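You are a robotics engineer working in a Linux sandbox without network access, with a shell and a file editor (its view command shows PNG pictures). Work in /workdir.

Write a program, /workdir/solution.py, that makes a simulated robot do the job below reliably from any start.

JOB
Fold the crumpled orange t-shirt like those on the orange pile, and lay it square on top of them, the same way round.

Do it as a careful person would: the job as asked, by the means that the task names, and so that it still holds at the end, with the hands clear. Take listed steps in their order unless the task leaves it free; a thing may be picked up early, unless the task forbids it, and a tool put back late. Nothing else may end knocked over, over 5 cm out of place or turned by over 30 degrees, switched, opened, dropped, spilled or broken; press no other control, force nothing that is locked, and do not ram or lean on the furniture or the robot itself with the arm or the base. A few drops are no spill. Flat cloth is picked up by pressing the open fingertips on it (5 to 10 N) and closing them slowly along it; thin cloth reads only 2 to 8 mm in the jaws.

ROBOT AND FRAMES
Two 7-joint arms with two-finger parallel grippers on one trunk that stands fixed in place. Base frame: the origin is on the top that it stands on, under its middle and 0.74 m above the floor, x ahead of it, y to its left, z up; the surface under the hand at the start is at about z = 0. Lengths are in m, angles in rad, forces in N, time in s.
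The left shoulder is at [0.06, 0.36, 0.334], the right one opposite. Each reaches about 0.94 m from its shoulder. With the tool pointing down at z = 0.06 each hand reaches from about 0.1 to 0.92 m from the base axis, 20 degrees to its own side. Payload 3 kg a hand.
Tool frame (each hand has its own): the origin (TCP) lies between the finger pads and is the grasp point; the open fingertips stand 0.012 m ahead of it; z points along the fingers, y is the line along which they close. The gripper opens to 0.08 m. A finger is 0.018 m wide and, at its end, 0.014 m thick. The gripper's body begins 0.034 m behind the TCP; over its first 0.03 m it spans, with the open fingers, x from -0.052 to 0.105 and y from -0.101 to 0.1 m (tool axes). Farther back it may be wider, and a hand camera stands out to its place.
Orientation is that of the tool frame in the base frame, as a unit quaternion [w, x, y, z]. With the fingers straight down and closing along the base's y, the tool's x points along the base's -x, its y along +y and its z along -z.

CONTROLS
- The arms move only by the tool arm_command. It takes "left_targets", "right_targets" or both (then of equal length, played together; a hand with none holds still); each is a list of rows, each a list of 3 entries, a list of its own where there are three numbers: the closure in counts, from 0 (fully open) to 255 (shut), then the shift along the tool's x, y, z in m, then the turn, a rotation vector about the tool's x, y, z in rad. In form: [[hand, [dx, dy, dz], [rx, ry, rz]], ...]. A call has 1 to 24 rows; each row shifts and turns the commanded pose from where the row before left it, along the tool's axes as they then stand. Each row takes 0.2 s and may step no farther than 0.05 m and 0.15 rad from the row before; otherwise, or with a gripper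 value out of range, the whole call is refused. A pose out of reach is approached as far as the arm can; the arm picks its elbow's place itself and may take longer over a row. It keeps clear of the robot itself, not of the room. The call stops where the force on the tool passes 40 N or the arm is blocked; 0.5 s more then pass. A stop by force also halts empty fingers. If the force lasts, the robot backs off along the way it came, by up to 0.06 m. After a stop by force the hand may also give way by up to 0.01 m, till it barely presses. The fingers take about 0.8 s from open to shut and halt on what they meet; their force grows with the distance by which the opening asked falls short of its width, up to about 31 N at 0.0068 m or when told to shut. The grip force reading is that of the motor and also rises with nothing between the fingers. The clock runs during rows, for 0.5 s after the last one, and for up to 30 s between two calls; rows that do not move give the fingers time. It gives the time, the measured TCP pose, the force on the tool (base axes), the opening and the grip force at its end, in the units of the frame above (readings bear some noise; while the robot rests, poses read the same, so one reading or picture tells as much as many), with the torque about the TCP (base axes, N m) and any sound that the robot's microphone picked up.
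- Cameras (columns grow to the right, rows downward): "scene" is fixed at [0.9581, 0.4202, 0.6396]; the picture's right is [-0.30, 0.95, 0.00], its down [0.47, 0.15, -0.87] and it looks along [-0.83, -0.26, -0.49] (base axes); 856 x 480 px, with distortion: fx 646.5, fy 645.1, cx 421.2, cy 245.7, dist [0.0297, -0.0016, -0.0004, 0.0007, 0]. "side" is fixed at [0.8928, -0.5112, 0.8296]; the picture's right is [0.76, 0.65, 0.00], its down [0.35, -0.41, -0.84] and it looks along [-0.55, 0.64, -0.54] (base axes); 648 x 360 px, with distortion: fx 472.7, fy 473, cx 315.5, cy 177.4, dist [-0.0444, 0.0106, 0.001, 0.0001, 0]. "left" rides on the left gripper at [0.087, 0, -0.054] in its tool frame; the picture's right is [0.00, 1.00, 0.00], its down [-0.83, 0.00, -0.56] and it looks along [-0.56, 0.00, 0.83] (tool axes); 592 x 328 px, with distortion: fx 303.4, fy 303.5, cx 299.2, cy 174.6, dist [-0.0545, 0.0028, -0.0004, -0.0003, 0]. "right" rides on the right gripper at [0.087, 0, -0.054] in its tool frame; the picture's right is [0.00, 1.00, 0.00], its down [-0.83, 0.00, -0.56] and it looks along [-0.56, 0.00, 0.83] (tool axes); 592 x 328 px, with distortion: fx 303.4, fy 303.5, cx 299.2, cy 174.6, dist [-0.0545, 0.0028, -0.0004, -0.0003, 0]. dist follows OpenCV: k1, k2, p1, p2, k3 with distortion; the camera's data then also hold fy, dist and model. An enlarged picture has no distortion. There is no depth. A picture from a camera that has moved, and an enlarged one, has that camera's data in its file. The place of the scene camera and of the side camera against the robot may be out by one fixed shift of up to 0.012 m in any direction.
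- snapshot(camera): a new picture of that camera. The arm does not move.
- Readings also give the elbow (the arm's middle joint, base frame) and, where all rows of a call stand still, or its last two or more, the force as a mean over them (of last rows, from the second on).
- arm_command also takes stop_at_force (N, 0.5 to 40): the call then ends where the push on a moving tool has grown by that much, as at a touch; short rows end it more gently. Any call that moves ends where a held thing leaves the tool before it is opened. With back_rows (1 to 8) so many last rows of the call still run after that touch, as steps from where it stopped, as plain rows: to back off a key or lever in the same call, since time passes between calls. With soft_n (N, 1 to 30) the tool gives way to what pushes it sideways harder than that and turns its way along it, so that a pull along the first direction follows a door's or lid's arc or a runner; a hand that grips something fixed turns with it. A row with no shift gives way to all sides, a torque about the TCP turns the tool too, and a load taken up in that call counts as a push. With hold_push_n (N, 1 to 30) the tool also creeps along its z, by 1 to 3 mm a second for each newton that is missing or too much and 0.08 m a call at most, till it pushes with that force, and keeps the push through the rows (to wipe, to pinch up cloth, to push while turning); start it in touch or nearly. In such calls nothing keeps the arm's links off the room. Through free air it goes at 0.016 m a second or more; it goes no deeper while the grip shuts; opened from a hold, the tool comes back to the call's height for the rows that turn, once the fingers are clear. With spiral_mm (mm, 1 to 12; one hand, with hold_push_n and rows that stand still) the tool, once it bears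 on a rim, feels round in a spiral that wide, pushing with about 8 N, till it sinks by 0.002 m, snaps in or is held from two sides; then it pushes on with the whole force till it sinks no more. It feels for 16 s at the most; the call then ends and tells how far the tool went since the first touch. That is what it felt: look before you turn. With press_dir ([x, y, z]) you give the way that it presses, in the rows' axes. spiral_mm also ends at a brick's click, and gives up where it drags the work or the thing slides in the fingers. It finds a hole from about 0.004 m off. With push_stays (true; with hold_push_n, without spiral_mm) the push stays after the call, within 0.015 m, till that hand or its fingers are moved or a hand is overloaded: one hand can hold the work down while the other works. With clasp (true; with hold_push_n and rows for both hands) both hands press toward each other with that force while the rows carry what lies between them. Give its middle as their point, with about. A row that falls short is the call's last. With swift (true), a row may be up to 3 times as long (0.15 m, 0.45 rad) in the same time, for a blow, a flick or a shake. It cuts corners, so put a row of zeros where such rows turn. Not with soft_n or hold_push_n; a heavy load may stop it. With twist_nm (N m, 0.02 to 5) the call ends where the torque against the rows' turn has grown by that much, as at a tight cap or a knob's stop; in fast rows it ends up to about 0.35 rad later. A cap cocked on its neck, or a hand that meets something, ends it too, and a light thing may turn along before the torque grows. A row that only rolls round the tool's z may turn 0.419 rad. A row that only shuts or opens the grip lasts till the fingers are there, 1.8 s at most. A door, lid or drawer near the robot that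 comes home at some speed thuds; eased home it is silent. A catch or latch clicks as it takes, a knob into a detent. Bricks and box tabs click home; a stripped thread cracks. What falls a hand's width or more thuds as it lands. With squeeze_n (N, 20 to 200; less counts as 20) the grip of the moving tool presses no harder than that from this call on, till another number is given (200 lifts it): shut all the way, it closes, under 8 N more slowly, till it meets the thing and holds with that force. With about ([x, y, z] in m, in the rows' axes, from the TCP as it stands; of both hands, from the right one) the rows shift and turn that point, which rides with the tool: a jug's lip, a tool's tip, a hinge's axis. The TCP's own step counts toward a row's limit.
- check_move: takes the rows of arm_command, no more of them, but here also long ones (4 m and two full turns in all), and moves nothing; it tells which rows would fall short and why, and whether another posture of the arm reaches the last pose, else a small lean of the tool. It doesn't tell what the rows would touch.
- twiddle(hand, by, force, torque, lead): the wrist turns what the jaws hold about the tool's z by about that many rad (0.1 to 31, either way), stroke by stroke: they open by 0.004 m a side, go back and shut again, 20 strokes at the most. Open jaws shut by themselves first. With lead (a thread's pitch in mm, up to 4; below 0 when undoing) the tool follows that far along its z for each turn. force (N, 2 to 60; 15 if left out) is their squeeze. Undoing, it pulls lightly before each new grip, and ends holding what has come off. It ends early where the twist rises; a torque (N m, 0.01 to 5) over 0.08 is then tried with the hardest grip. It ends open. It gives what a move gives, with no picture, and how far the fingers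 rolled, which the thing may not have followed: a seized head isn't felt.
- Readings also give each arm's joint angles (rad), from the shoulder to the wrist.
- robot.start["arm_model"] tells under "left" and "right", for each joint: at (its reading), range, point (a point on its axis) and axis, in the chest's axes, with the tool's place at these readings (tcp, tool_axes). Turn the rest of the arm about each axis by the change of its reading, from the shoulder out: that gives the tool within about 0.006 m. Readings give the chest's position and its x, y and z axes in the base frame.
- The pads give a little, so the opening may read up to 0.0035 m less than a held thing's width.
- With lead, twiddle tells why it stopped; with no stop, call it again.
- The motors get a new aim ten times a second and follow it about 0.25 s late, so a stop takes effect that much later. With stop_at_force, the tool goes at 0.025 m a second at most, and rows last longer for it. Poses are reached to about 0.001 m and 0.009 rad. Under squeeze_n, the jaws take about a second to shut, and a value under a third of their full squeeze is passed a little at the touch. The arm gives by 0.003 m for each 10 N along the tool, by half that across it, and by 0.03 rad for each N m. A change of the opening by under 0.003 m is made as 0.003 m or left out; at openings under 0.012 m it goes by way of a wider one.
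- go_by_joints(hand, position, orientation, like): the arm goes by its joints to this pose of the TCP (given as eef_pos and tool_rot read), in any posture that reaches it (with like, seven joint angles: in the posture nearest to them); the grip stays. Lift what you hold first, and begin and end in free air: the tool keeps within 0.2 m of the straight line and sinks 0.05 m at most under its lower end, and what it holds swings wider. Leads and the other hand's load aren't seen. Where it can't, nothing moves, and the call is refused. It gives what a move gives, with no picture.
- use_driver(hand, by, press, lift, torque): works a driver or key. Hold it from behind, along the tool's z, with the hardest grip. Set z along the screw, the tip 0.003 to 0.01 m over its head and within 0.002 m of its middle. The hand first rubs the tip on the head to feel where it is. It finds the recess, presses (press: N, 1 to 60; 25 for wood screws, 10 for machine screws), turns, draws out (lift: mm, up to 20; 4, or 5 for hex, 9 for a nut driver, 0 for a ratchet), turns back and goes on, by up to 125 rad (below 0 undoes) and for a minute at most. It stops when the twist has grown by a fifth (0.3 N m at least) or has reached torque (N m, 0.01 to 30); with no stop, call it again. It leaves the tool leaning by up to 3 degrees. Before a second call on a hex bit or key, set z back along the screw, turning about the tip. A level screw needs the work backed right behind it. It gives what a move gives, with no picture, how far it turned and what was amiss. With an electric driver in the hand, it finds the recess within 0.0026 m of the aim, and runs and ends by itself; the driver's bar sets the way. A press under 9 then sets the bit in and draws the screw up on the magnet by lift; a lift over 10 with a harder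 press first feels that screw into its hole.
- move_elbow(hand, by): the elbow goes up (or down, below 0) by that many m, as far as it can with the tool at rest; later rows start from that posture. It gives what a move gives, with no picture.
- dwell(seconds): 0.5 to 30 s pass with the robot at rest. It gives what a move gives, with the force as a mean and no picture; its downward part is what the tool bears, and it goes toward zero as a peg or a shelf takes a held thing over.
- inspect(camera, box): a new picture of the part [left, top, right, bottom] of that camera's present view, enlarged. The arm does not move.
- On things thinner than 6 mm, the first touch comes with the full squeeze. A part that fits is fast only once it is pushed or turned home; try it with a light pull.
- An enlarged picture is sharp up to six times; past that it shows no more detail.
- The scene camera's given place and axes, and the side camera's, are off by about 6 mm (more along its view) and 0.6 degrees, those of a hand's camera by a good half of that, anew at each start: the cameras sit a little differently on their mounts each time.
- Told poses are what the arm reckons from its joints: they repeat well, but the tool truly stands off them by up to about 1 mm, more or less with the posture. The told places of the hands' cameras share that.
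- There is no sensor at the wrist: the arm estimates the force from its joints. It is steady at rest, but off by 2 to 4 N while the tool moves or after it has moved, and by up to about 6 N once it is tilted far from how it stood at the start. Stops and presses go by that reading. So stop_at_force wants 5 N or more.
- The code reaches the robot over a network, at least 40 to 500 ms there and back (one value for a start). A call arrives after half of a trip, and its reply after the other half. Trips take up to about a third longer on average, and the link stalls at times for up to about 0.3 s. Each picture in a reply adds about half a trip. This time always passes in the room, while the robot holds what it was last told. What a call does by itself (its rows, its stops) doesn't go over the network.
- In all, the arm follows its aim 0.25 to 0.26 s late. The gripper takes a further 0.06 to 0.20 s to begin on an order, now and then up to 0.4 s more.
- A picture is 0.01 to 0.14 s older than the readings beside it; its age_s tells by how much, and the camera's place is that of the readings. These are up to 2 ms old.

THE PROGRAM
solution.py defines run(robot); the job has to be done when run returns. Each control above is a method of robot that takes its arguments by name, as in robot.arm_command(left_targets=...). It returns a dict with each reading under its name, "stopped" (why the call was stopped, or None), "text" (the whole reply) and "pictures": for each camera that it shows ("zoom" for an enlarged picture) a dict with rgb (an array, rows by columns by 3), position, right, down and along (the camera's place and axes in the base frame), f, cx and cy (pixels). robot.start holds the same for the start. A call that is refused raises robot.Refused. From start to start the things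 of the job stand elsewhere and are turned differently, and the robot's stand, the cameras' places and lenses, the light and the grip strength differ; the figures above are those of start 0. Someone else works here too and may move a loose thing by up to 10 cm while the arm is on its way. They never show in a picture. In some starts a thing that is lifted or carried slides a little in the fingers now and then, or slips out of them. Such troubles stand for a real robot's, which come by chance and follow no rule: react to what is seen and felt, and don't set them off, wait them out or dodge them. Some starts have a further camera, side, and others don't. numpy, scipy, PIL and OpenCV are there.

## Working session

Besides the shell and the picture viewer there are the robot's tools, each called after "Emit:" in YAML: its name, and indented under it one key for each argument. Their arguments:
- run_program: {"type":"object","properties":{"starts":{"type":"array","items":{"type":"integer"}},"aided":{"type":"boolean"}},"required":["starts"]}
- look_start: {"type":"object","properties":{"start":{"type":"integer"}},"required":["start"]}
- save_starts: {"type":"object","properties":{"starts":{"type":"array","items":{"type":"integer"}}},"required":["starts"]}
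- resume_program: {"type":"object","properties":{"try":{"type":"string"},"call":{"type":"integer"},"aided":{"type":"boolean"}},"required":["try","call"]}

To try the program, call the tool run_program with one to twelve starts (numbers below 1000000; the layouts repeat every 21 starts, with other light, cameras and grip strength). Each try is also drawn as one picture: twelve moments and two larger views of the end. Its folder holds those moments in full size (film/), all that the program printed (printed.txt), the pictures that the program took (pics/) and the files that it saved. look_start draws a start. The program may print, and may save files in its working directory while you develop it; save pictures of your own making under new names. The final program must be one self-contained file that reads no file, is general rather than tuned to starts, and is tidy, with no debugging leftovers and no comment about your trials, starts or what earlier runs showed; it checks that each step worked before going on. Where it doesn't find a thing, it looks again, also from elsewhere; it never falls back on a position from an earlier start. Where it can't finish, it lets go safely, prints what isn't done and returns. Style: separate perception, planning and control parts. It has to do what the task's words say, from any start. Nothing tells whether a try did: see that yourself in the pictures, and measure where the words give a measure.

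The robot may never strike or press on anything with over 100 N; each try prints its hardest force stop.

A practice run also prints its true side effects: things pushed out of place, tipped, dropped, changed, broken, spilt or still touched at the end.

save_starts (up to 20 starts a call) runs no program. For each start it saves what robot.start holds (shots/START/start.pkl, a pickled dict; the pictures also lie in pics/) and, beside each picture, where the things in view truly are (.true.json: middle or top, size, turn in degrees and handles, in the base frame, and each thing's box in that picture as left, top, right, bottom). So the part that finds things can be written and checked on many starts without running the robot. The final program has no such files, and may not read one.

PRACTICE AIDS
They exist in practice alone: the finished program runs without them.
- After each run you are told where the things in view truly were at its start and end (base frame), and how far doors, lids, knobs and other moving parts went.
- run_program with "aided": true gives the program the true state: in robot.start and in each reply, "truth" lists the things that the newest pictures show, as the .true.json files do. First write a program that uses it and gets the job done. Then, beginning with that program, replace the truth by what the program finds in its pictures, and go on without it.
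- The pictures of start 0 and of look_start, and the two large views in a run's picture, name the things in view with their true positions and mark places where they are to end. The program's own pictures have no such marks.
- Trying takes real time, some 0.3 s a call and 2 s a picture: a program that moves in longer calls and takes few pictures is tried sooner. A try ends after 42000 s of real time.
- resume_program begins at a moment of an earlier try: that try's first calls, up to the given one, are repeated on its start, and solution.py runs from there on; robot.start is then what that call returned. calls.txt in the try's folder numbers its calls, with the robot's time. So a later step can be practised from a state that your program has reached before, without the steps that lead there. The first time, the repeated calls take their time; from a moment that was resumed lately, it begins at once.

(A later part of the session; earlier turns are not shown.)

```bash
cd /workdir; cat src/c_plan.py
```

```text
# ======================================================================== planning

DOWN = np.diag([-1.0, 1.0, -1.0])
OPEN = 0.08
FIXED, PRESSING, LOOSE = (0, 0, 0), (0.35, 0.2, 0.03), (1.0, 0.6, 0.6)
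HOLDING, CARRYING = (0.3, 0.3, 0.3), (0.2, 0.3, 0.5)


def attitude(yaw, lean):
    """Tool axes for fingers that point down, turned by yaw and then tipped toward lean (x, y in rad)."""
    zero = np.zeros_like(yaw)
    tip = Rotation.from_rotvec(np.stack([lean[..., 1], -lean[..., 0], zero], -1).reshape(-1, 3))
    turn = Rotation.from_rotvec(np.stack([zero, zero, yaw], -1).reshape(-1, 3))
    return (tip * turn).as_matrix().reshape(np.shape(yaw) + (3, 3)) @ DOWN


def at(point, height):
    return np.array([point[0], point[1], height])


class Key:
    """A wanted pose on a hand's route: x, y, z, yaw and lean.

    Yaw, pitch and roll may give by about their slack where the arms need it, x and y by their play.
    The yaw of a key with a grasp counts from the yaw of that grasp, so that the cloth isn't wrung.
    """

    def __init__(self, position, yaw=0.0, lean=(0.0, 0.0), slack=LOOSE, grasp=None, play=0.0):
        self.wanted = np.array([*position, yaw, *lean], float)
        self.slack = np.array([play, play, 0, *slack], float)
        self.parent, self.inherited = grasp, np.array([0, 0, 0, 1, 0, 0])

    @property
    def position(self):
        return self.wanted[:3]

    def moved_to(self, position, yaw=0.0, lean=(0.0, 0.0), slack=FIXED):
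        """A key at another place, whose whole attitude counts from this one's."""
        key = Key(position, yaw, lean, slack, self)
        key.inherited = np.array([0, 0, 0, 1, 1, 1])
        return key

    def above(self, height, slack=FIXED):
        return self.moved_to(self.position + [0, 0, height], slack=slack)


class Detour(Key):
    """The middle of a stretch through free air, which may lie off the straight way."""

    def __init__(self):
        super().__init__((0, 0, 0))
        self.slack[:3] = 0.08


@dataclass
class Leg:
    """A straight stretch of a route. Hands without a key stay; ease starts and ends it gently."""
    stage: str
    keys: dict
    speed: float = 0.45
    opening: float = None
    ease: bool = False
    poses: dict = None


@dataclass
class Route:
    legs: list = field(default_factory=list)
    cost: float = 0.0

    def add(self, *arguments, **options):
        self.legs.append(Leg(*arguments, **options))

    def travel(self, stage, keys, opening):
        self.add(stage, {side: Detour() for side in keys}, speed=0.6, opening=opening)
        self.add(stage, keys, speed=0.6)

    def last(self, side):
        return [leg.keys[side] for leg in self.legs if side in leg.keys][-1]

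    def stage(self, *names):
        return [leg for leg in self.legs if leg.stage in names]

    def narrow(self, by):
        """Brings the hands closer while they lay the cloth down and let go."""
        for leg in self.stage('lay', 'leave'):
            leg.poses = {side: pose - [0, SIGN[side] * by / 2, 0, 0, 0, 0] for side, pose in leg.poses.items()}


class ArmModel:
    """Both arms: follows tool paths by least joint motion and tells where they would run into trouble."""
    HAND_BALLS = np.array([[0, 0, -0.25, 0.05], [0, 0, -0.185, 0.05], [0, 0, -0.12, 0.05],
                           *[[0, y, -0.066, 0.036] for y in (-0.072, -0.024, 0.024, 0.072)],
                           [0.05, 0, -0.07, 0.022], [0.088, 0, -0.056, 0.022], [-0.036, 0, -0.08, 0.02],
                           [0, -0.03, -0.01, 0.02], [0, 0.03, -0.01, 0.02]])
    HAND_CORNERS = np.array([*[[x, y, -0.034] for x in (-0.025, 0.025) for y in (-0.101, 0, 0.101)],
                             [0.105, 0, -0.04], [-0.052, 0, -0.045]])
    MAST_BALLS = np.array([[-0.12 * z, 0, z] for z in np.arange(0.05, 0.8, 0.07)])
    ARM_RADII = np.array([0.095, 0.075] + [0.065] * 5 + [0.06] * 7)
    GAP = 0.035

    def __init__(self, start):
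        def part(name):
            return np.array([start['arm_model'][side][name] for side in SIDES], float)

        chest, axes = np.array(start['chest position']), np.array(start['chest axes'])
        points = chest + np.concatenate([part('point'), part('tcp')[:, None]], 1) @ axes
        self.shoulders, self.links = points[:, 0], np.diff(points, axis=1)
        self.rest, self.axes = part('at'), part('axis') @ axes
        self.tool = (part('tool_axes') @ axes).swapaxes(1, 2)
        self.cross = np.cross(np.eye(3), self.axes[..., None, :])
        self.low, self.high = part('range')[..., 0] + 0.14, part('range')[..., 1] - 0.12
        self.low[:, 3], self.low[:, 5] = 0.62, -0.1     # an arm stays bent and its wrist unflipped
        self.low[:, 6], self.high[:, 6] = self.low[:, 6] + 0.15, self.high[:, 6] - 0.15

    def easy_yaw(self, side, position):
        """The yaw in the middle of the wrist's range."""
        return heading(position - self.shoulders[SIDES.index(side)]) - SIGN[side] * np.pi / 4

    def pose_of(self, side, position, axes, joints):
        """A measured pose as position, yaw and lean; the last joint tells how far the wrist is wound."""
        lean = unit(axes[:2, 2]) * np.arccos(np.clip(-axes[2, 2], -1, 1))
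        yaw = heading((attitude(0.0, lean) @ DOWN).T @ -axes[:, 0])
        wound = self.easy_yaw(side, position) + SIGN[side] * (joints[6] - (self.low + self.high)[0, 6] / 2)
        return np.array([*position, wound + wrapped(yaw - wound), *lean])

    def plain_posture(self, side, position, joints):
        """Joint angles like the given ones, but with the elbow straight above the arm's line."""
        bearing = -SIGN[side] * heading(position - self.shoulders[SIDES.index(side)])
        return [bearing, joints[1], 0.0, joints[3], 0.0, joints[5], bearing]

    def _forward(self, joints):
        """The joints' places and then the TCP, the joints' axes, and the tool's axes."""
        angle = (joints - self.rest)[..., None, None]
        frames = np.eye(3) + np.sin(angle) * self.cross + (1 - np.cos(angle)) * (self.cross @ self.cross)
        for index in range(1, 7):
            frames[..., index, :, :] = frames[..., index - 1, :, :] @ frames[..., index, :, :]
        links = np.einsum('...ij,...j->...i', frames, self.links)
        points = self.shoulders[:, None] + np.cumsum(np.insert(links, 0, 0, axis=-2), -2)
        return points, np.einsum('...ij,...j->...i', frames, self.axes), frames[..., -1, :, :] @ self.tool

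    def _track(self, joints, positions, tools):
        """The joint angles along paths given as (path, time, hand, ...)."""
        joints, history = np.broadcast_to(joints, (len(positions), 2, 7)), []
        for position, tool in zip(positions.swapaxes(0, 1), tools.swapaxes(0, 1)):
            for _ in range(2):
                points, axes, now = self._forward(joints)
                error = np.concatenate([position - points[..., -1, :], np.cross(now, tool, axis=-2).sum(-1) / 2], -1)
                jacobian = np.concatenate([np.cross(axes, points[..., -1:, :] - points[..., :-1, :]), axes], -1)
                square = jacobian.swapaxes(-1, -2) @ jacobian + 6e-4 * np.eye(6)
                joints = joints + (jacobian @ np.linalg.solve(square, error[..., None]))[..., 0].clip(-0.5, 0.5)
            history.append(joints)
        return np.stack(history, 1)

    def _balls(self, points, axes):
        """Centres of the balls that cover each arm from its base to its wrist."""
        shoulder, upper, elbow, wrist = (points[..., index, :] for index in (0, 2, 3, 5))
        balls = [shoulder * [1, 1, 0.15], shoulder * [1, 1, 0.6]]
        balls += [shoulder + side * 0.055 * axes[..., 1, :] for side in (-1, 1)]
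        balls += [shoulder + share * (upper - shoulder) for share in (0.35, 0.7, 1)]
        balls += [elbow + side * 0.05 * axes[..., 3, :] for side in (-1, 1)]
        balls += [elbow + share * (wrist - elbow) for share in (0.25, 0.5, 0.75)]
        balls += [wrist + side * 0.03 * axes[..., 5, :] for side in (-1, 1)]
        return np.stack(balls, -2)

    def troubles(self, joints, poses, pile):
        """For paths (path, time, hand, pose): by how much each kind of margin is missed, 1 being little."""
        def excess(amounts):
            return np.linalg.norm(np.maximum(amounts, 0).reshape(poses.shape[:2] + (-1,)), axis=-1)

        def crowding(first, second, reach):
            squares = ((first ** 2).sum(-1)[..., None] + (second ** 2).sum(-1)[..., None, :]
                       - 2 * first @ second.swapaxes(-1, -2))
            return excess(reach + self.GAP - np.sqrt(np.maximum(squares, 0)))

        positions, tools = poses[..., :3], attitude(poses[..., 3], poses[..., 4:])
        joints = self._track(joints, positions, tools)
        points, axes, _ = self._forward(joints)
        hand, corners = (positions[..., None, :] + local[:, :3] @ tools.swapaxes(-1, -2)
                         for local in (self.HAND_BALLS, self.HAND_CORNERS))
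        arm, hand_radii = self._balls(points, axes), self.HAND_BALLS[:, 3]
        whole, radii = np.concatenate([arm, hand], -2), np.append(self.ARM_RADII, hand_radii)
        kinds = [excess(np.maximum(self.low - joints, joints - self.high)) / 0.03,
                 excess(np.linalg.norm(points[..., -1, :] - positions, axis=-1) - 0.006) / 0.004,
                 crowding(whole[:, :, 0], whole[:, :, 1], radii[:, None] + radii) / 0.005,
                 crowding(hand, arm[..., :7, :], hand_radii[:, None] + self.ARM_RADII[:7] - 0.01) / 0.005,
                 crowding(whole, self.MAST_BALLS, radii[:, None] + 0.04) / 0.005,
                 excess(0.015 - corners[..., 2]) / 0.003]
        if pile is not None:
            above = corners[..., 2] - PILE_HEIGHT
            kinds.append(excess(0.015 - np.maximum(pile.distance(corners[..., :2]), above)) / 0.003)
            # Past the pile the room is unknown: nothing goes there low down or beside the shoulder.
            past = whole[..., 1] + radii - max(pile.centre[1] + 0.17, self.shoulders[0, 1] + 0.14)
            unknown = np.maximum(0.12 - (whole[..., 2] - radii), 0.08 - (whole[..., 0] - radii))
            kinds.append(excess(np.minimum(past, unknown)) / 0.01)
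        return np.stack(kinds, -1)


class RouteFitter:
    """Bends a route's keys so that both arms can follow it, clear of everything."""

    def __init__(self, model, route, poses, joints, pile):
        self.model, self.route, self.joints, self.pile = model, route, joints, pile
        self.keys, self.sides = [Key(pose[:3], pose[3], pose[4:], FIXED) for pose in poses], list(SIDES)
        self.index = [[0, 1]]
        for leg in route.legs:
            self.index.append([self._enter(side, leg.keys[side]) if side in leg.keys else before
                               for side, before in zip(SIDES, self.index[-1])])
        self.wanted = np.array([key.wanted for key in self.keys])
        self.slack = np.array([key.slack for key in self.keys])
        self.free = self.slack > 0
        self.starts = np.unique([self._first_guess(dict(zip(SIDES, flips)))
                                 for flips in ((0, 0), (0, 1), (1, 0), (1, 1))], axis=0)
        steps = abs(np.diff(self._corners(self._poses(self.starts)[1]), axis=1))
        needed = np.maximum(np.linalg.norm(steps[..., :3], axis=-1) / 0.11, steps[..., 3] / 0.55).max((0, 2))
        self.times = np.concatenate([leg + np.arange(1, count + 1) / count
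                                     for leg, count in enumerate(np.ceil(needed + 1e-6))])

    def _enter(self, side, key):
        if key not in self.keys:
            if key.parent:
                self._enter(side, key.parent)
            self.keys.append(key)
            self.sides.append(side)
        return self.keys.index(key)

    def _first_guess(self, flips):
        """The jaws can close either way round: the way that is easier for the wrist, or the other."""
        bends = np.zeros_like(self.wanted)
        for index, (key, side) in enumerate(zip(self.keys, self.sides)):
            if key.slack[3] and not key.parent and not isinstance(key, Detour):
                off = self.model.easy_yaw(side, key.position) - key.wanted[3]
                rest = wrapped(2 * off) / 2
                flip = flips[side] and any(other.parent is key for other in self.keys)
                bends[index, 3] = off - rest + flip * np.pi * np.sign(rest)
        return bends[self.free]

    def _poses(self, unknowns):
        bends = np.zeros((len(unknowns),) + self.wanted.shape)
        bends[:, self.free] = unknowns
        poses = self.wanted + bends
        for index, key in enumerate(self.keys):
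            if key.parent:
                poses[:, index] += key.inherited * poses[:, self.keys.index(key.parent)]
        return bends, poses

    def _corners(self, poses):
        """Both hands' poses at the start and at the end of each leg."""
        corners = poses[:, self.index]
        for leg, row in enumerate(self.index):
            for hand, index in enumerate(row):
                if isinstance(self.keys[index], Detour):
                    corners[:, leg, hand] += (corners[:, leg - 1, hand] + corners[:, leg + 1, hand]) / 2
        return corners

    def _troubles(self, poses):
        corners, leg = self._corners(poses), np.ceil(self.times - 1e-9).astype(int)
        share = (leg - self.times)[:, None, None]
        return self.model.troubles(self.joints, corners[:, leg] * (1 - share) + corners[:, leg - 1] * share, self.pile)

    def _residuals(self, unknowns):
        bends, poses = self._poses(unknowns.reshape(-1, unknowns.shape[-1]))
        bends[..., 3] = wrapped(2 * bends[..., 3]) / 2
        bends[..., 4:] = turned(bends[..., 4:], -poses[..., 3])
        values = np.hstack([bends[:, self.free] / self.slack[self.free], self._troubles(poses).reshape(len(poses), -1)])
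        return values.reshape(unknowns.shape[:-1] + (-1,))

    def fit(self):
        """Sets the poses of the route's legs. Gives the route, or None if the arms can't follow it."""
        probe = np.tile([0.002] * 3 + [0.01] * 3, (len(self.keys), 1))[self.free]
        starts = self.starts[np.argsort((self._residuals(self.starts) ** 2).sum(-1))]
        results = []
        for start in starts[:3]:
            bends, cost = minimise(self._residuals, start[None], probe, rounds=10)
            results.append((cost[0], self._poses(bends)[1]))
            if cost[0] < 6:
                break
        self.route.cost, poses = min(results, key=lambda result: result[0])
        for leg, corner in zip(self.route.legs, self._corners(poses)[0, 1:]):
            leg.poses = {side: pose for side, pose in zip(SIDES, corner) if side in leg.keys}
        self.worst = self._troubles(poses)[0]
        return self.route if self.worst.max() < 2.5 else None


@dataclass
class Spot:
    """Where to pinch: the jaws close across the way inward, from that opening, on cloth that high."""
    point: np.ndarray
    inward: np.ndarray
    height: float = 0.0
    opening: float = 0.05

    @classmethod
    def at_corner(cls, point, inward, opening=0.05):
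        return cls(point + (opening / 2 - 0.003) * inward, inward, opening=opening)


@dataclass
class Hold:
    """A way to hang the shirt between the hands, with its measures."""
    span: float             # the hands' distance, with the cloth taut
    depth: float            # how far the cloth hangs below them
    leftmost: float         # how far it reaches to the left of their middle
    drift: float = 0.0      # how far to the left of its end the laying starts


SLEEVES_COST = 2
BY_DIAGONAL = Hold(0.55, 0.30, 0.30)
BY_HEM = Hold(0.312, 0.45, 0.27)
HOLDS = {('hem', 'hem'): BY_HEM,
         ('hem', 'sleeve'): Hold(0.33, 0.49, 0.24, 0.1),
         ('sleeve', 'hem'): Hold(0.33, 0.49, 0.24, -0.1),
         ('sleeve', 'sleeve'): Hold(0.47, 0.353, 0.27)}


class Planner:
    """Draws up the routes of the job's moves, in a work area beside the pile."""
    HANG_HEIGHT = 0.62
    TRAIL_HEIGHT = 0.27
    TRAIL_LINE = 0.42
    RELEASE_HEIGHT = 0.02

    def __init__(self, pile, table):
        self.pile = pile
        self.left_edge = pile.centre[1] - 0.125
        inside = np.array([self.TRAIL_LINE, self.left_edge - 0.28])
        self.far_edge = inside[0] + table.reach(inside, AHEAD, 0.3)
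        self.right_edge = inside[1] - table.reach(inside, -LEFTWARD, 0.12)
        self.middle = np.array([self.TRAIL_LINE, min(0.0, inside[1])])

    @staticmethod
    def look_keys(shift=0.0):
        return {side: Key((0.363, SIGN[side] * 0.2 + shift, 0.64), 0.0, (-0.35, 0.0), FIXED) for side in SIDES}

    @staticmethod
    def aside_key(side):
        """Out of the other hand's way, looking at the work area."""
        return Key((0.40, SIGN[side] * 0.38, 0.58), 0.0, (-0.3, -SIGN[side] * 0.4), FIXED)

    @staticmethod
    def _reach(route, spots):
        """Down to the spots from above. Gives the grasps."""
        grasps = {side: Key(at(spot.point, spot.height + 0.021), heading(spot.inward), slack=PRESSING)
                  for side, spot in spots.items()}
        route.travel('reach', {side: key.above(0.1, HOLDING) for side, key in grasps.items()},
                     max(spot.opening for spot in spots.values()))
        route.add('reach', {side: key.above(0.03) for side, key in grasps.items()}, speed=0.35)
        route.add('reach', grasps, speed=0.15)
        return grasps

    @staticmethod
    def _let_go(route, ends):
        route.add('leave', ends, opening=0.035)
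        route.add('leave', {side: key.above(0.04) for side, key in ends.items()}, speed=0.2)
        route.add('leave', {side: key.above(0.13, LOOSE) for side, key in ends.items()})

    @classmethod
    def _finish(cls, route):
        """The hands let go, rise clear of the cloth and go back to look."""
        cls._let_go(route, route.legs[-1].keys)
        route.travel('return', cls.look_keys(), OPEN)
        return route

    @classmethod
    def to_look(cls, poses, shift=0.0):
        route = Route()
        low = {side: Key(pose[:3], pose[3], pose[4:], FIXED) for side, pose in poses.items() if pose[2] < 0.15}
        if low:
            cls._let_go(route, low)
        route.travel('return', cls.look_keys(shift), OPEN)
        return route

    def put_down(self, poses, holding):
        """The hands that hold cloth lower it onto the work area; a free hand gets out of the way."""
        route = Route()
        now = {side: Key(pose[:3], pose[3], pose[4:], FIXED) for side, pose in poses.items()}
        for side in set(SIDES) - set(holding):
            route.add('lay', {side: now[side].above(0.08, LOOSE)})
            route.travel('lay', {side: self.aside_key(side)}, OPEN)
        shift = self.middle - np.mean([poses[side][:2] for side in holding], axis=0)
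        for height in (max(poses[side][2] for side in holding), 0.06):
            route.add('lay', {side: Key(at(poses[side][:2] + shift, height), grasp=now[side]) for side in holding},
                      speed=0.25)
        return route

    # ---- spreading

    def trail(self, spot):
        """The right hand hangs the cloth up and drags it to the right, so that its lowest point trails."""
        route = Route()
        route.add('reach', {'left': self.aside_key('left')}, speed=0.6)
        grasp = self._reach(route, {'right': spot})['right']
        start = np.array([self.TRAIL_LINE, min(0.12, self.left_edge - 0.15)])
        end = np.array([self.TRAIL_LINE, max(start[1] - 0.56, self.right_edge + 0.07)])
        turn = wrapped(2 * (np.pi / 2 - heading(spot.inward))) / 2
        route.add('lift', {'right': Key(at((2 * spot.point + start) / 3, 0.33), turn / 2, grasp=grasp)})
        route.add('lift', {'right': Key(at(start, self.HANG_HEIGHT), turn, grasp=grasp)}, speed=0.3, ease=True)
        for stage, point, height in (('lay', (start + end) / 2, self.TRAIL_HEIGHT + 0.04),
                                     ('lay', end, self.TRAIL_HEIGHT), ('leave', end, 0.06)):
            route.add(stage, {'right': Key(at(point, height), turn, grasp=grasp)}, speed=0.35)
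        self._let_go(route, {'right': route.last('right')})
        return route

    def _path_away(self, hold):
        """The way of the hands' middle as they lay the cloth down, going away: x, y, z and pitch."""
        end = min(0.31 + hold.depth, 0.68, self.far_edge - 0.045)
        start = max(end - hold.depth - 0.05, 0.24)
        y = min(-hold.drift / 2, self.left_edge - hold.leftmost - max(hold.drift, 0))
        bends = [(0.27, hold.drift, 0.6), (0.57, 0, 0.42)] if hold.drift else []
        return [(start, y + hold.drift, hold.depth + 0.04, 0.0),
                *[(start + share * (end - start), y + drift, rest * hold.depth, 0.1) for share, drift, rest in bends],
                (end - 0.06, y, 0.07, 0.3), (end, y, self.RELEASE_HEIGHT, 0.25)]

    def _path_toward(self, hold):
        """The same, coming toward the robot."""
        end = min(0.25, self.far_edge - hold.depth - 0.02)
        y = min(0.0, self.left_edge - hold.leftmost)
        return [(end + hold.depth + 0.08, y, hold.depth + 0.04, -0.6),
                (end + 0.075, y, 0.07, 0.0), (end, y, self.RELEASE_HEIGHT, 0.0)]

    def spread(self, spots, places, hold):
        """Both hands hang the cloth up by two points and lay it down, dragging it straight.

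        A hand without a spot holds its point already. The route has the cloth taut from its laying on.
        """
        route = Route()
        grasps = self._reach(route, spots)
        points = {side: spots[side].point if side in spots else places[side][:2] for side in SIDES}
        between, line = (points['left'] + points['right']) / 2, points['left'] - points['right']
        swing = wrapped(np.pi / 2 - heading(line))
        way, path = (-1, self._path_toward(hold)) if hold is BY_HEM else (1, self._path_away(hold))

        def yaw(side, share):
            """Turned so far toward the yaw at which the pleat in the jaws points at the other hand."""
            if side not in spots:
                return -SIGN[side] * np.pi / 2
            facing = -SIGN[side] * np.pi / 2 - swing
            return share * (swing + wrapped(2 * (facing - heading(spots[side].inward))) / 2)

        def keys(x, y, z, pitch=0.0, span=hold.span, share=1.0, toe=0.0, slack=HOLDING, play=0.0):
            half = direction(np.pi / 2 - (1 - share) * swing) * span / 2
            return {side: Key(at([x, y] + SIGN[side] * half, z), yaw(side, share) - SIGN[side] * way * toe,
                              -AHEAD * pitch, slack, grasps.get(side), play) for side in SIDES}

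        slack_span = min(np.linalg.norm(line), hold.span - 0.04)
        top = np.array([np.clip(path[0][0], 0.34, 0.5), path[0][1]])
        first_height = max([0.55 * hold.depth] + [places[side][2] for side in SIDES if side not in spots])
        route.add('lift', keys(*(0.6 * between + 0.4 * top), first_height, span=slack_span, share=0.4,
                               slack=LOOSE, play=0.015), speed=0.35)
        route.add('lift', keys(*top, hold.depth + 0.09, span=slack_span, slack=LOOSE), speed=0.35)
        taut = keys(*top, hold.depth + 0.09)
        route.add('stretch', {side: route.last(side).moved_to(taut[side].position) for side in SIDES}, speed=0.2)
        route.add('lay', keys(*path[0], slack=LOOSE), speed=0.22, ease=True)
        for point in path[1:-1]:
            route.add('lay', keys(*point), speed=0.3)
        route.add('lay', keys(*path[-1], toe=0.4), speed=0.15)
        return self._finish(route)

    # ---- folding

    def fold(self, spots, ends, turns):
        """Both hands carry their spots over to the ends, low enough not to roll the crease along."""
        route = Route()
        grasps = self._reach(route, spots)
        for stage, share, rise in (('lift', 0.25, 0.22), ('lift', 0.55, 0.3), ('lay', 1.0, 0.0)):
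            keys = {}
            for side, spot in spots.items():
                way = ends[side] - spot.point
                height = self.RELEASE_HEIGHT + 0.004 + 2 * spot.height + rise * np.linalg.norm(way)
                keys[side] = Key(at(spot.point + share * way, height), share * turns[side],
                                 -unit(way) * 0.3 * share, HOLDING, grasps[side])
            route.add(stage, keys, speed=0.2)
        return self._finish(route)

    def turn_onto_pile(self, spots, packet, end):
        """Both hands lift the packet by its fold and lay it, turned over, from the pile's collar end on.

        The point between the hands comes to the given end.
        """
        route = Route()
        if 'right' not in spots:
            route.add('reach', {'right': self.aside_key('right')}, speed=0.6)
        grasps = self._reach(route, spots)
        turn = wrapped(self.pile.angle - packet.angle)
        way, length = direction(self.pile.angle), packet.size[0] - 0.035
        between = np.mean([spot.point for spot in spots.values()], axis=0)

        def keys(point, z, share=1.0, pitch=0.0):
            return {side: grasps[side].moved_to(at(point + turned(spot.point - between, share * turn), z),
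                                                share * turn, -way * pitch, CARRYING)
                    for side, spot in spots.items()}

        raised, clear = between + direction(packet.angle) * 0.5 * length, PILE_HEIGHT + length + 0.075
        start = end - way * (length + 0.01)
        route.add('lift', keys(raised, 0.75 * length, 0.0), speed=0.25)
        route.add('lift', keys(raised, clear, 0.0), speed=0.2)
        route.add('lay', keys(np.array([max(start[0], 0.33), start[1]]), clear, pitch=0.1), speed=0.2, ease=True)
        route.add('lay', keys(start, clear - 0.02, pitch=0.4), speed=0.1, ease=True)
        route.add('lay', keys(end - way * 0.06, PILE_HEIGHT + 0.075, pitch=0.45), speed=0.15)
        route.add('lay', keys(end, PILE_HEIGHT + 0.035, pitch=0.3), speed=0.1)
        return self._finish(route)


def corner_pairs(shirt):
    """The pairs of corners, for the left and the right hand, by which to lay the shirt down, best first.

    Laid by its hem it falls flat, and face down if the wearer's left is in the left hand. The other
    pairs serve to bring both corners of the hem out, or to turn the shirt.
    """
    corners = {(name, sign): shirt.corner(name, sign) for name in ('hem', 'sleeve') for sign in (1, -1)}
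    rated = []
    for left, right in itertools.permutations(corners, 2):
        names = (left[0], right[0])
        if names[0] != names[1] and left[1] != right[1]:
            continue
        line = corners[left].point - corners[right].point
        swing = wrapped(np.pi / 2 - heading(line))
        flips = (shirt.region.centre - corners[right].point) @ turned(line, -np.pi / 2) > 0
        if HOLDS[names] is BY_HEM:
            detour = {1: 0, 0: 3, -1: 13}[left[1] * shirt.left]
        else:
            detour = 7 + SLEEVES_COST * (names[0] == names[1]) + 2 * (not flips)
        doubt = corners[left].doubt + corners[right].doubt
        if doubt < 10 and abs(swing) < 2.1:
            rated.append((doubt + detour + swing ** 2, {'left': corners[left], 'right': corners[right]}, HOLDS[names]))
    return [entry[1:] for entry in sorted(rated, key=lambda entry: entry[0])]
```

```bash
cd /workdir; cat src/d_control.py src/e_job.py dev/debug.py
```

```text
# ======================================================================== control

class Mishap(Exception):
    """A move didn't work out; the job has to look again."""


class Hands:
    """Sends routes to the robot and checks what comes of them."""
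    ROW_TIME = 0.2
    MOST_ROWS = 24

    def __init__(self, robot):
        self.robot, self.state = robot, robot.start
        self.model = ArmModel(robot.start)
        self.aim = {side: self._measured(side) for side in SIDES}
        self.opening = {side: min(self.state[side + '_width'], OPEN) for side in SIDES}

    def _measured(self, side):
        w, x, y, z = self.state[side + '_tool_rot']
        axes = Rotation.from_quat([x, y, z, w]).as_matrix()
        return self.model.pose_of(side, np.array(self.state[side + '_eef_pos']), axes, self.state[side + '_joint angles'])

    @property
    def places(self):
        return {side: self.aim[side][:3].copy() for side in SIDES}

    def fit(self, route, pile):
        joints = np.array([self.state[side + '_joint angles'] for side in SIDES])
        return RouteFitter(self.model, route, [self.aim[side] for side in SIDES], joints, pile).fit()

    def _send(self, rows, **options):
        """Plays rows, each {side: (pose, opening)}. Tells whether the hands came to their end."""
        targets, largest = {}, 0.0
        for side in rows[0]:
            poses = np.array([self.aim[side]] + [row[side][0] for row in rows])
            axes = attitude(poses[:, 3], poses[:, 4:])
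            shifts = np.einsum('rji,rj->ri', axes[:-1], np.diff(poses[:, :3], axis=0))
            turns = Rotation.from_matrix(axes[:-1].swapaxes(1, 2) @ axes[1:]).as_rotvec()
            largest = max(largest, np.linalg.norm(shifts, axis=1).max() / 0.05, np.linalg.norm(turns, axis=1).max() / 0.15)
            targets[side + '_targets'] = [[round(255 * (1 - row[side][1] / OPEN)), shift.round(6).tolist(), turn.round(6).tolist()]
                                          for row, shift, turn in zip(rows, shifts, turns)]
        if largest > 0.99:
            options['swift'] = True
        self.state = self.robot.arm_command(**targets, **options)
        arrived = not self.state['stopped']
        for side, (pose, opening) in rows[-1].items():
            self.aim[side], self.opening[side] = pose, opening
            off = self._measured(side) - pose
            arrived &= np.linalg.norm(off[:3]) < 0.02 and abs(wrapped(off[3])) + np.linalg.norm(off[4:]) < 0.15
        if not arrived or 'hold_push_n' in options:
            self.aim.update({side: self._measured(side) for side in rows[0]})
        return arrived

    def _rows(self, legs):
        now = {side: (self.aim[side], self.opening[side]) for side in SIDES if any(side in leg.keys for leg in legs)}
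        rows = []
        for leg in legs:
            steps = {side: pose - now[side][0] for side, pose in leg.poses.items()}
            haste = 1.6 if leg.ease else 1.0
            count = max(int(np.ceil(max(np.linalg.norm(step[:3]) / min(leg.speed * self.ROW_TIME, 0.14 / haste),
                                        (abs(step[3]) + np.linalg.norm(step[4:])) * haste / 0.4, 1e-3)))
                        for step in steps.values())
            shares = np.arange(1, count + 1) / count
            for share in (1 - np.cos(np.pi * shares)) / 2 if leg.ease else shares:
                rows.append({side: (pose + share * steps[side], opening if leg.opening is None else leg.opening)
                             if side in steps else (pose, opening) for side, (pose, opening) in now.items()})
            now = rows[-1]
        return rows

    def follow(self, legs):
        rows = self._rows(legs)
        for first in range(0, len(rows), self.MOST_ROWS):
            if not self._send(rows[first:first + self.MOST_ROWS]):
                raise Mishap(self.state['stopped'] or 'a hand fell short')

    def settle(self, side, pose):
        """Takes an empty hand to a pose in free air, in a plain posture: elbows drift round in time."""
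        joints = self.state[side + '_joint angles']
        if abs(joints[2]) < 0.3 and abs(self.aim[side] - pose).max() < 0.01:
            return
        x, y, z, w = Rotation.from_matrix(attitude(pose[3], pose[4:])).as_quat().tolist()
        try:
            self.state = self.robot.go_by_joints(hand=side, position=pose[:3].tolist(), orientation=[w, x, y, z],
                                                 like=self.model.plain_posture(side, pose[:3], joints))
        except self.robot.Refused:
            return
        self.aim[side] = self._measured(side)

    def holds(self, side):
        return self.opening[side] == 0 and self.state[side + '_width'] > 0.0006

    def require_hold(self, sides):
        for side in sides:
            if not self.holds(side):
                raise Mishap(f'the {side} hand holds no cloth')

    def pinch(self, sides):
        """Presses the open fingertips on the cloth and shuts them along it."""
        rest = {side: (self.aim[side], self.opening[side]) for side in sides}
        self._send([rest] * 4 + [{side: (self.aim[side], 0.0) for side in sides}], hold_push_n=7)
        self.require_hold(sides)

    def stretch(self, legs):
        """Moves the hands apart till the cloth between them is taut. Gives by how much it is short."""
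        rows = self._rows(legs)[:self.MOST_ROWS]
        whole = self._send(rows, stop_at_force=5)
        self.require_hold(SIDES)
        left_over = sum(SIGN[side] * (rows[-1][side][0] - self.aim[side])[1] for side in SIDES)
        return 0.0 if whole else left_over + 0.015

    def pictures(self, sides):
        return [self.robot.snapshot(camera=side)['pictures'][side] for side in sides]




# ======================================================================== the job

PACKET = np.array([0.236, 0.206])       # length and width of a folded shirt
SIDE_LOOPS = np.array([0.008, 0.018])   # how far inside its aim a side's crease ends, at the hem and the sleeve
TOLERANCE = 0.035
HEM_SHORT = 0.05                        # the hem is let go that far before the collar
FOLD_SHORT = 0.04                       # the packet's fold is let go that far before the pile's edge
CORNER_OPENING = 0.05
TRAIL_SAG = 0.16                        # trailing cloth is so much longer than it reaches along the table


class Job:
    MOST_MOVES = 20

    def __init__(self, robot):
        self.hands = Hands(robot)
        self.planner = self.pile = self.pile_print = self.table = None
        self.times_face_down = self.times_untangled = 0

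    # ---- looking

    def look(self, shift=0.0):
        goals = Planner.look_keys(shift)
        if any(abs(self.hands.aim[side] - goals[side].wanted).max() > 0.01 for side in SIDES):
            self.hands.follow(self.first_fit([Planner.to_look(self.hands.aim, shift)]).legs)
        for side in SIDES:
            self.hands.settle(side, goals[side].wanted)
        return View(self.hands.pictures(SIDES))

    def survey(self):
        """Finds the pile and the shirt beside it, looking from other places too if need be."""
        for shift in (0.0, 0.12, -0.12):
            view = self.look(shift)
            pile = find_pile(view)
            if pile:
                self.pile, self.pile_print = pile
                self.table = self.table or view.table()
                self.planner = Planner(self.pile, self.table)
            found = self.pile and find_shirt(view, self.pile)
            if found:
                return found
        raise Mishap('the shirt is not to be seen beside its pile')

    # ---- moving

    def first_fit(self, routes):
        for route in routes:
            if self.hands.fit(route, self.pile):
                return route
        raise Mishap('the arms cannot follow the route')

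    def best_fit(self, routes):
        fitted = [route for route in routes if self.hands.fit(route, self.pile)]
        if not fitted:
            raise Mishap('the arms cannot follow the route')
        return min(fitted, key=lambda route: route.cost)

    def take(self, route, sides):
        """Reaches for the cloth, pinches it and lifts it."""
        self.hands.follow(route.stage('reach'))
        self.hands.pinch(sides)
        self.hands.follow(route.stage('lift'))
        self.hands.require_hold(sides)

    def carry(self, route, sides=SIDES):
        """Follows a route of both hands from the pinch to its end."""
        self.take(route, sides)
        if route.stage('stretch'):
            route.narrow(self.hands.stretch(route.stage('stretch')))
        self.hands.follow(route.stage('lay'))
        self.hands.require_hold(route.stage('lay')[-1].keys)
        self.hands.follow(route.stage('leave', 'return'))

    # ---- spreading the shirt

    def outer_spots(self, region):
        """Spots at the ends of a heap, the farthest out first; a new one leads at each attempt."""
        ends = []
        for way in direction(np.arange(12) * np.pi / 6):
            end = region.farthest(way)
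            if self.table.distance(end) < -0.02 and all(np.linalg.norm(end - other) > 0.06 for other in ends):
                ends.append(end)
        ends.sort(key=lambda end: 0.1 * end[1] - np.linalg.norm(end - region.centre))
        first = self.times_untangled % max(min(len(ends), 3), 1)
        return [Spot.at_corner(end, region.inward(end)) for end in ends[first:] + ends[:first]]

    def trail(self, spots):
        """Hangs the shirt up by one of the spots and trails it. Gives the route, the trailing end and its distance."""
        route = self.first_fit(self.planner.trail(spot) for spot in spots)
        self.take(route, ['right'])
        self.hands.follow(route.stage('lay'))
        self.hands.require_hold(['right'])
        found = find_shirt(View(self.hands.pictures(['left'])), self.pile)
        if not found:
            raise Mishap('the trailing cloth is not to be seen')
        end = found[0].farthest(LEFTWARD)
        length = np.linalg.norm(self.hands.places['right'][:2] - end) + TRAIL_SAG
        return route, Spot.at_corner(end, found[0].inward(end, radius=0.05), opening=0.04), length

    def untangle(self, region):
        """Whatever it hangs from, the lowest point of a shirt is a corner. Twice over, that gives
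        two corners far apart, by which it is laid down with a single crease.
        """
        spots = self.outer_spots(region)
        self.times_untangled += 1
        for enough in (0.53, 0.49, 0.46, 0.0):
            route, spot, length = self.trail(spots)
            if length > enough:
                break
            self.hands.follow(route.stage('leave'))
            spots = [spot]
        self.carry(self.first_fit([self.planner.spread({'left': spot}, self.hands.places, BY_DIAGONAL)]), ['left'])

    def lay_again(self, shirt):
        """Lays the shirt down by the best pair of its corners that can be taken. Tells whether there was one."""
        if not shirt.open and shirt.misfit > 0.011:
            return False
        for corners, hold in corner_pairs(shirt):
            spots = {side: Spot.at_corner(corner.point, corner.inward, CORNER_OPENING)
                     for side, corner in corners.items()}
            route = self.planner.spread(spots, self.hands.places, hold)
            if self.hands.fit(route, self.pile):
                self.carry(route)
                return True
        return False

    # ---- folding it

    def fold_side(self, shirt, sign, widths):
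        """Folds a side in, to reach so far from the shirt's middle at the hem and at the sleeve.

        Gives how far it reaches there in the end.
        """
        hem, sleeve = (shirt.corner(name, sign) for name in ('hem', 'sleeve'))
        origin, up = shirt.point(0, 0), shirt.up
        outward = unit(shirt.point(sign, 0) - origin)
        spots = [Spot.at_corner(hem.point, unit(up - outward), CORNER_OPENING),
                 Spot.at_corner(sleeve.point, sleeve.inward, CORNER_OPENING)]
        ends = [spot.point - 2 * outward * ((spot.point - origin) @ outward - crease)
                for spot, crease in zip(spots, widths + SIDE_LOOPS)]
        turns = [wrapped(heading(up + outward) - heading(up - outward)), 0.0]
        self.carry(self.best_fit(self.planner.fold(*(dict(zip(order, part)) for part in (spots, ends, turns)))
                                 for order in (SIDES, SIDES[::-1])))
        shirt.region = self.survey()[0]
        return np.array([shirt.region.reach(origin + up * along, outward, 0.03) for along in (0.06, 0.36)])

    def measure(self, region, angle, size, tolerance):
        box = Box.around(region.points, square_heading(region.points, angle), trim=0.03)
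        if (abs(box.size - size) > tolerance).any() or box.distance(region.outline).max() > tolerance:
            raise Mishap(f'the folded shirt measures {box.size[0]:.3f} by {box.size[1]:.3f} m')
        return box

    @staticmethod
    def end_spots(region, box, across, height):
        """Two spots on the edge of a folded shirt's lower end, with the jaws closing across that edge."""
        up, spots = direction(box.angle), {}
        for side in SIDES:
            inside = box.point(0, SIGN[side] * across)
            edge = inside - up * region.reach(inside, -up, 0.01)
            spots[side] = Spot(edge + 0.015 * up, turned(up, -SIGN[side] * np.pi / 2), height)
        return spots

    def fold_in_half(self, region, strip):
        up = direction(strip.angle)
        spots = self.end_spots(region, strip, strip.size[1] / 2 - 0.028, 0.003)
        ends = {side: spot.point + up * ((region.farthest(up) - spot.point) @ up - HEM_SHORT)
                for side, spot in spots.items()}
        self.carry(self.first_fit([self.planner.fold(spots, ends, dict.fromkeys(SIDES, 0.0))]))

    def fold(self, shirt):
        """Folds both sides in, and the hem up to the collar."""
        half = np.full(2, PACKET[1] / 2)
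        reached = self.fold_side(shirt, 1, half)
        self.fold_side(shirt, -1, half - 0.7 * np.clip(reached - half, -0.02, 0.02))
        strip = self.measure(shirt.region, heading(shirt.up), [LENGTH - 0.01, PACKET[1]], TOLERANCE)
        self.fold_in_half(shirt.region, strip)
        region = self.survey()[0]
        return region, self.measure(region, strip.angle, PACKET, TOLERANCE)

    def place(self, region, packet):
        end = self.pile.point(packet.size[0] / 2 - FOLD_SHORT, 0)
        both, one = self.end_spots(region, packet, 0.072, 0.008), self.end_spots(region, packet, 0.0, 0.008)
        for spots in (both, {'left': one['left']})[int(self.pile.centre[1] > 0.41):]:
            route = self.planner.turn_onto_pile(spots, packet, end)
            if self.hands.fit(route, self.pile):
                return self.carry(route, list(spots))
        raise Mishap('the arms cannot follow the route')

    # ---- the whole

    def recover(self):
        """Puts down what the hands hold."""
        holding = [side for side in SIDES if self.hands.holds(side)]
        if holding and max(self.hands.places[side][2] for side in holding) > 0.08:
            route = self.planner.put_down(self.hands.aim, holding)
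            self.hands.fit(route, self.pile)
            self.hands.follow(route.legs)

    def ready_to_fold(self, shirt):
        """Whether it lies flat, face down and in line with the pile. Each time, a little more is put up with."""
        if not (shirt.open and shirt.left == -1 and abs(wrapped(heading(shirt.up) - self.pile.angle)) < 0.5):
            return False
        self.times_face_down += 1
        return shirt.unevenness() < min(0.018 + 0.008 * self.times_face_down, 0.04)

    def advance(self):
        """Makes the next move that the shirt's state calls for. Tells whether the job is done."""
        region, teal = self.survey()
        shirt = Shirt(region, teal) if region.area > 0.4 * SHIRT.area else None
        if shirt and self.ready_to_fold(shirt):
            self.place(*self.fold(shirt))
            self.look()
            return True
        if not (shirt and self.lay_again(shirt)):
            self.untangle(region)
        return False

    def run(self):
        problem = 'the shirt does not come to lie flat'
        for _ in range(self.MOST_MOVES):
            try:
                self.recover()
                if self.advance():
                    print('The shirt lies folded on its pile.')
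                    return
            except Mishap as mishap:
                problem = mishap
                print('Trying again:', mishap)
        print('Not done: the shirt is not folded on its pile;', problem)


def run(robot):
    Job(robot).run()


# ---- development only
import time as _time, pickle as _pickle
_LOG = open('log.txt', 'w', buffering=1)
def log(*a): print(*a, file=_LOG)
def _r(v, n=3): return np.round(np.asarray(v, float), n).tolist()
def _wrap(cls, name, show=None):
    old = getattr(cls, name)
    def new(self, *a, **k):
        t = _time.process_time()
        if cls is Job: log('>>', name, 't=%.1f' % self.hands.state['clock'])
        out = old(self, *a, **k)
        if show: log('  ', name, show(self, out, a, k), 'cpu %.1f' % (_time.process_time() - t))
        return out
    setattr(cls, name, new)
def _sent(self, out, a, k):
    s = self.state; T = s.get('truth', []); T = T if isinstance(T, list) else T.get('things', [])
    t = [{k: v for k, v in t.items() if k in ('own_corners', 'neck', 'top_z')} for t in T if t['name'] == 'orange t-shirt']
    return '%d rows t=%.1f real=%.0f %s %s' % (len(a[0]), s['clock'], _time.time() - _T0, 'ok' if out else 'SHORT ' + str(s['stopped'])[:90], k) + ''.join(
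        '\n        %s p=%s F=%s w=%.4f q=%s' % (h[0], _r(s[h + '_eef_pos']), _r(s[h + '_wrist_force'], 1), s[h + '_width'], _r(s[h + '_joint angles'], 1)) for h in SIDES if h in a[0][0]) + ('\n        %s' % t if t and _TRUTH else '')
def _fit(self, out, a, k):
    tr = self.worst
    return '%s cost %.1f n=%d T=%d worst %s at leg %.1f' % ('ok' if out else 'NONE', self.route.cost, self.free.sum(), len(self.times), _r(tr.max(0), 1), self.times[tr.max(1).argmax()])
_T0 = _time.time(); _TRUTH = True; TOLERANCE = 0.09
_wrap(Hands, '_send', _sent); _wrap(RouteFitter, 'fit', _fit)
_wrap(Hands, 'settle', lambda s, o, a, k: '%s t=%.1f q=%s p=%s' % (a[0], s.state['clock'], _r(s.state[a[0] + '_joint angles'], 1), _r(s.aim[a[0]])))
_wrap(Hands, 'stretch', lambda s, o, a, k: 'short by %.3f span %.3f' % (o, s.aim['left'][1] - s.aim['right'][1]))
_wrap(Job, 'trail', lambda s, o, a, k: 'length %.3f tail %s' % (o[2], _r(o[1].point)))
_wrap(Shirt, '__init__', lambda s, o, a, k: 'area %.2f open %d misfit %.1f uneven %.0f left %d teal %.4f lie %s %s' % (s.region.area / SHIRT.area, s.open, s.misfit * 1e3, s.unevenness() * 1e3, s.left, len(a[1]) * CELL ** 2, _r(s.lie, 2), [(n[0], g, _r(c.point), _r(c.doubt, 1)) for n in ('hem', 'sleeve') for g in (1, -1) for c in [s.corner(n, g)]]))
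_wrap(Job, 'survey', lambda s, o, a, k: 'pile %s %.1f %s print %s' % (_r(s.pile.centre), np.degrees(s.pile.angle), _r(s.pile.size), _r(s.pile_print)))
_wrap(Job, 'measure', lambda s, o, a, k: '%s %.1f %s out %.3f' % (_r(o.centre), np.degrees(o.angle), _r(o.size), o.distance(a[0].outline).max()))
for _n in ('untangle', 'lay_again', 'fold_in_half', 'place'): _wrap(Job, _n)
_wrap(Job, 'fold_side', lambda s, o, a, k: 'aim %s got %s' % (_r(a[2]), _r(o)))
_wrap(Planner, 'spread', lambda s, o, a, k: '%s %s' % ({h: _r(p.point) for h, p in a[0].items()}, a[2:]))
_advance = Job.advance
def _limited(self):
    if _time.time() - _T0 > _LIMIT: raise SystemExit
    return _advance(self)
Job.advance = _limited; _LIMIT = 5000
_survey = Job.survey
def _variants(self):
    global SLEEVES_COST, CORNER_OPENING
    out = _survey(self); x, y = self.pile.centre
    if not hasattr(self, 'variant'):
        self.variant = (round((x - .02) / .05), round((y - .03) / .05)); self.times_face_down = 1
        if self.variant in ((6, 7), (7, 8), (6, 10)): SLEEVES_COST = -4
        if self.variant in ((6, 6), (6, 10)): CORNER_OPENING = 0.04
        log('variant', self.variant, SLEEVES_COST, CORNER_OPENING)
    return out
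Job.survey = _variants
_follow = Hands.follow
def _filmed(self, legs):
    _follow(self, legs)
    if legs and legs[-1].stage in ('lift', 'lay') and not hasattr(self.robot, 'H'):
        log('   picture after', legs[-1].stage)
        for camera in ('scene', 'side'):
            if camera in self.robot.start['pictures']: self.robot.snapshot(camera=camera)
Hands.follow = _filmed
_run = run
def run(robot):
    try: _run(robot)
    except SystemExit: print('time limit')
```

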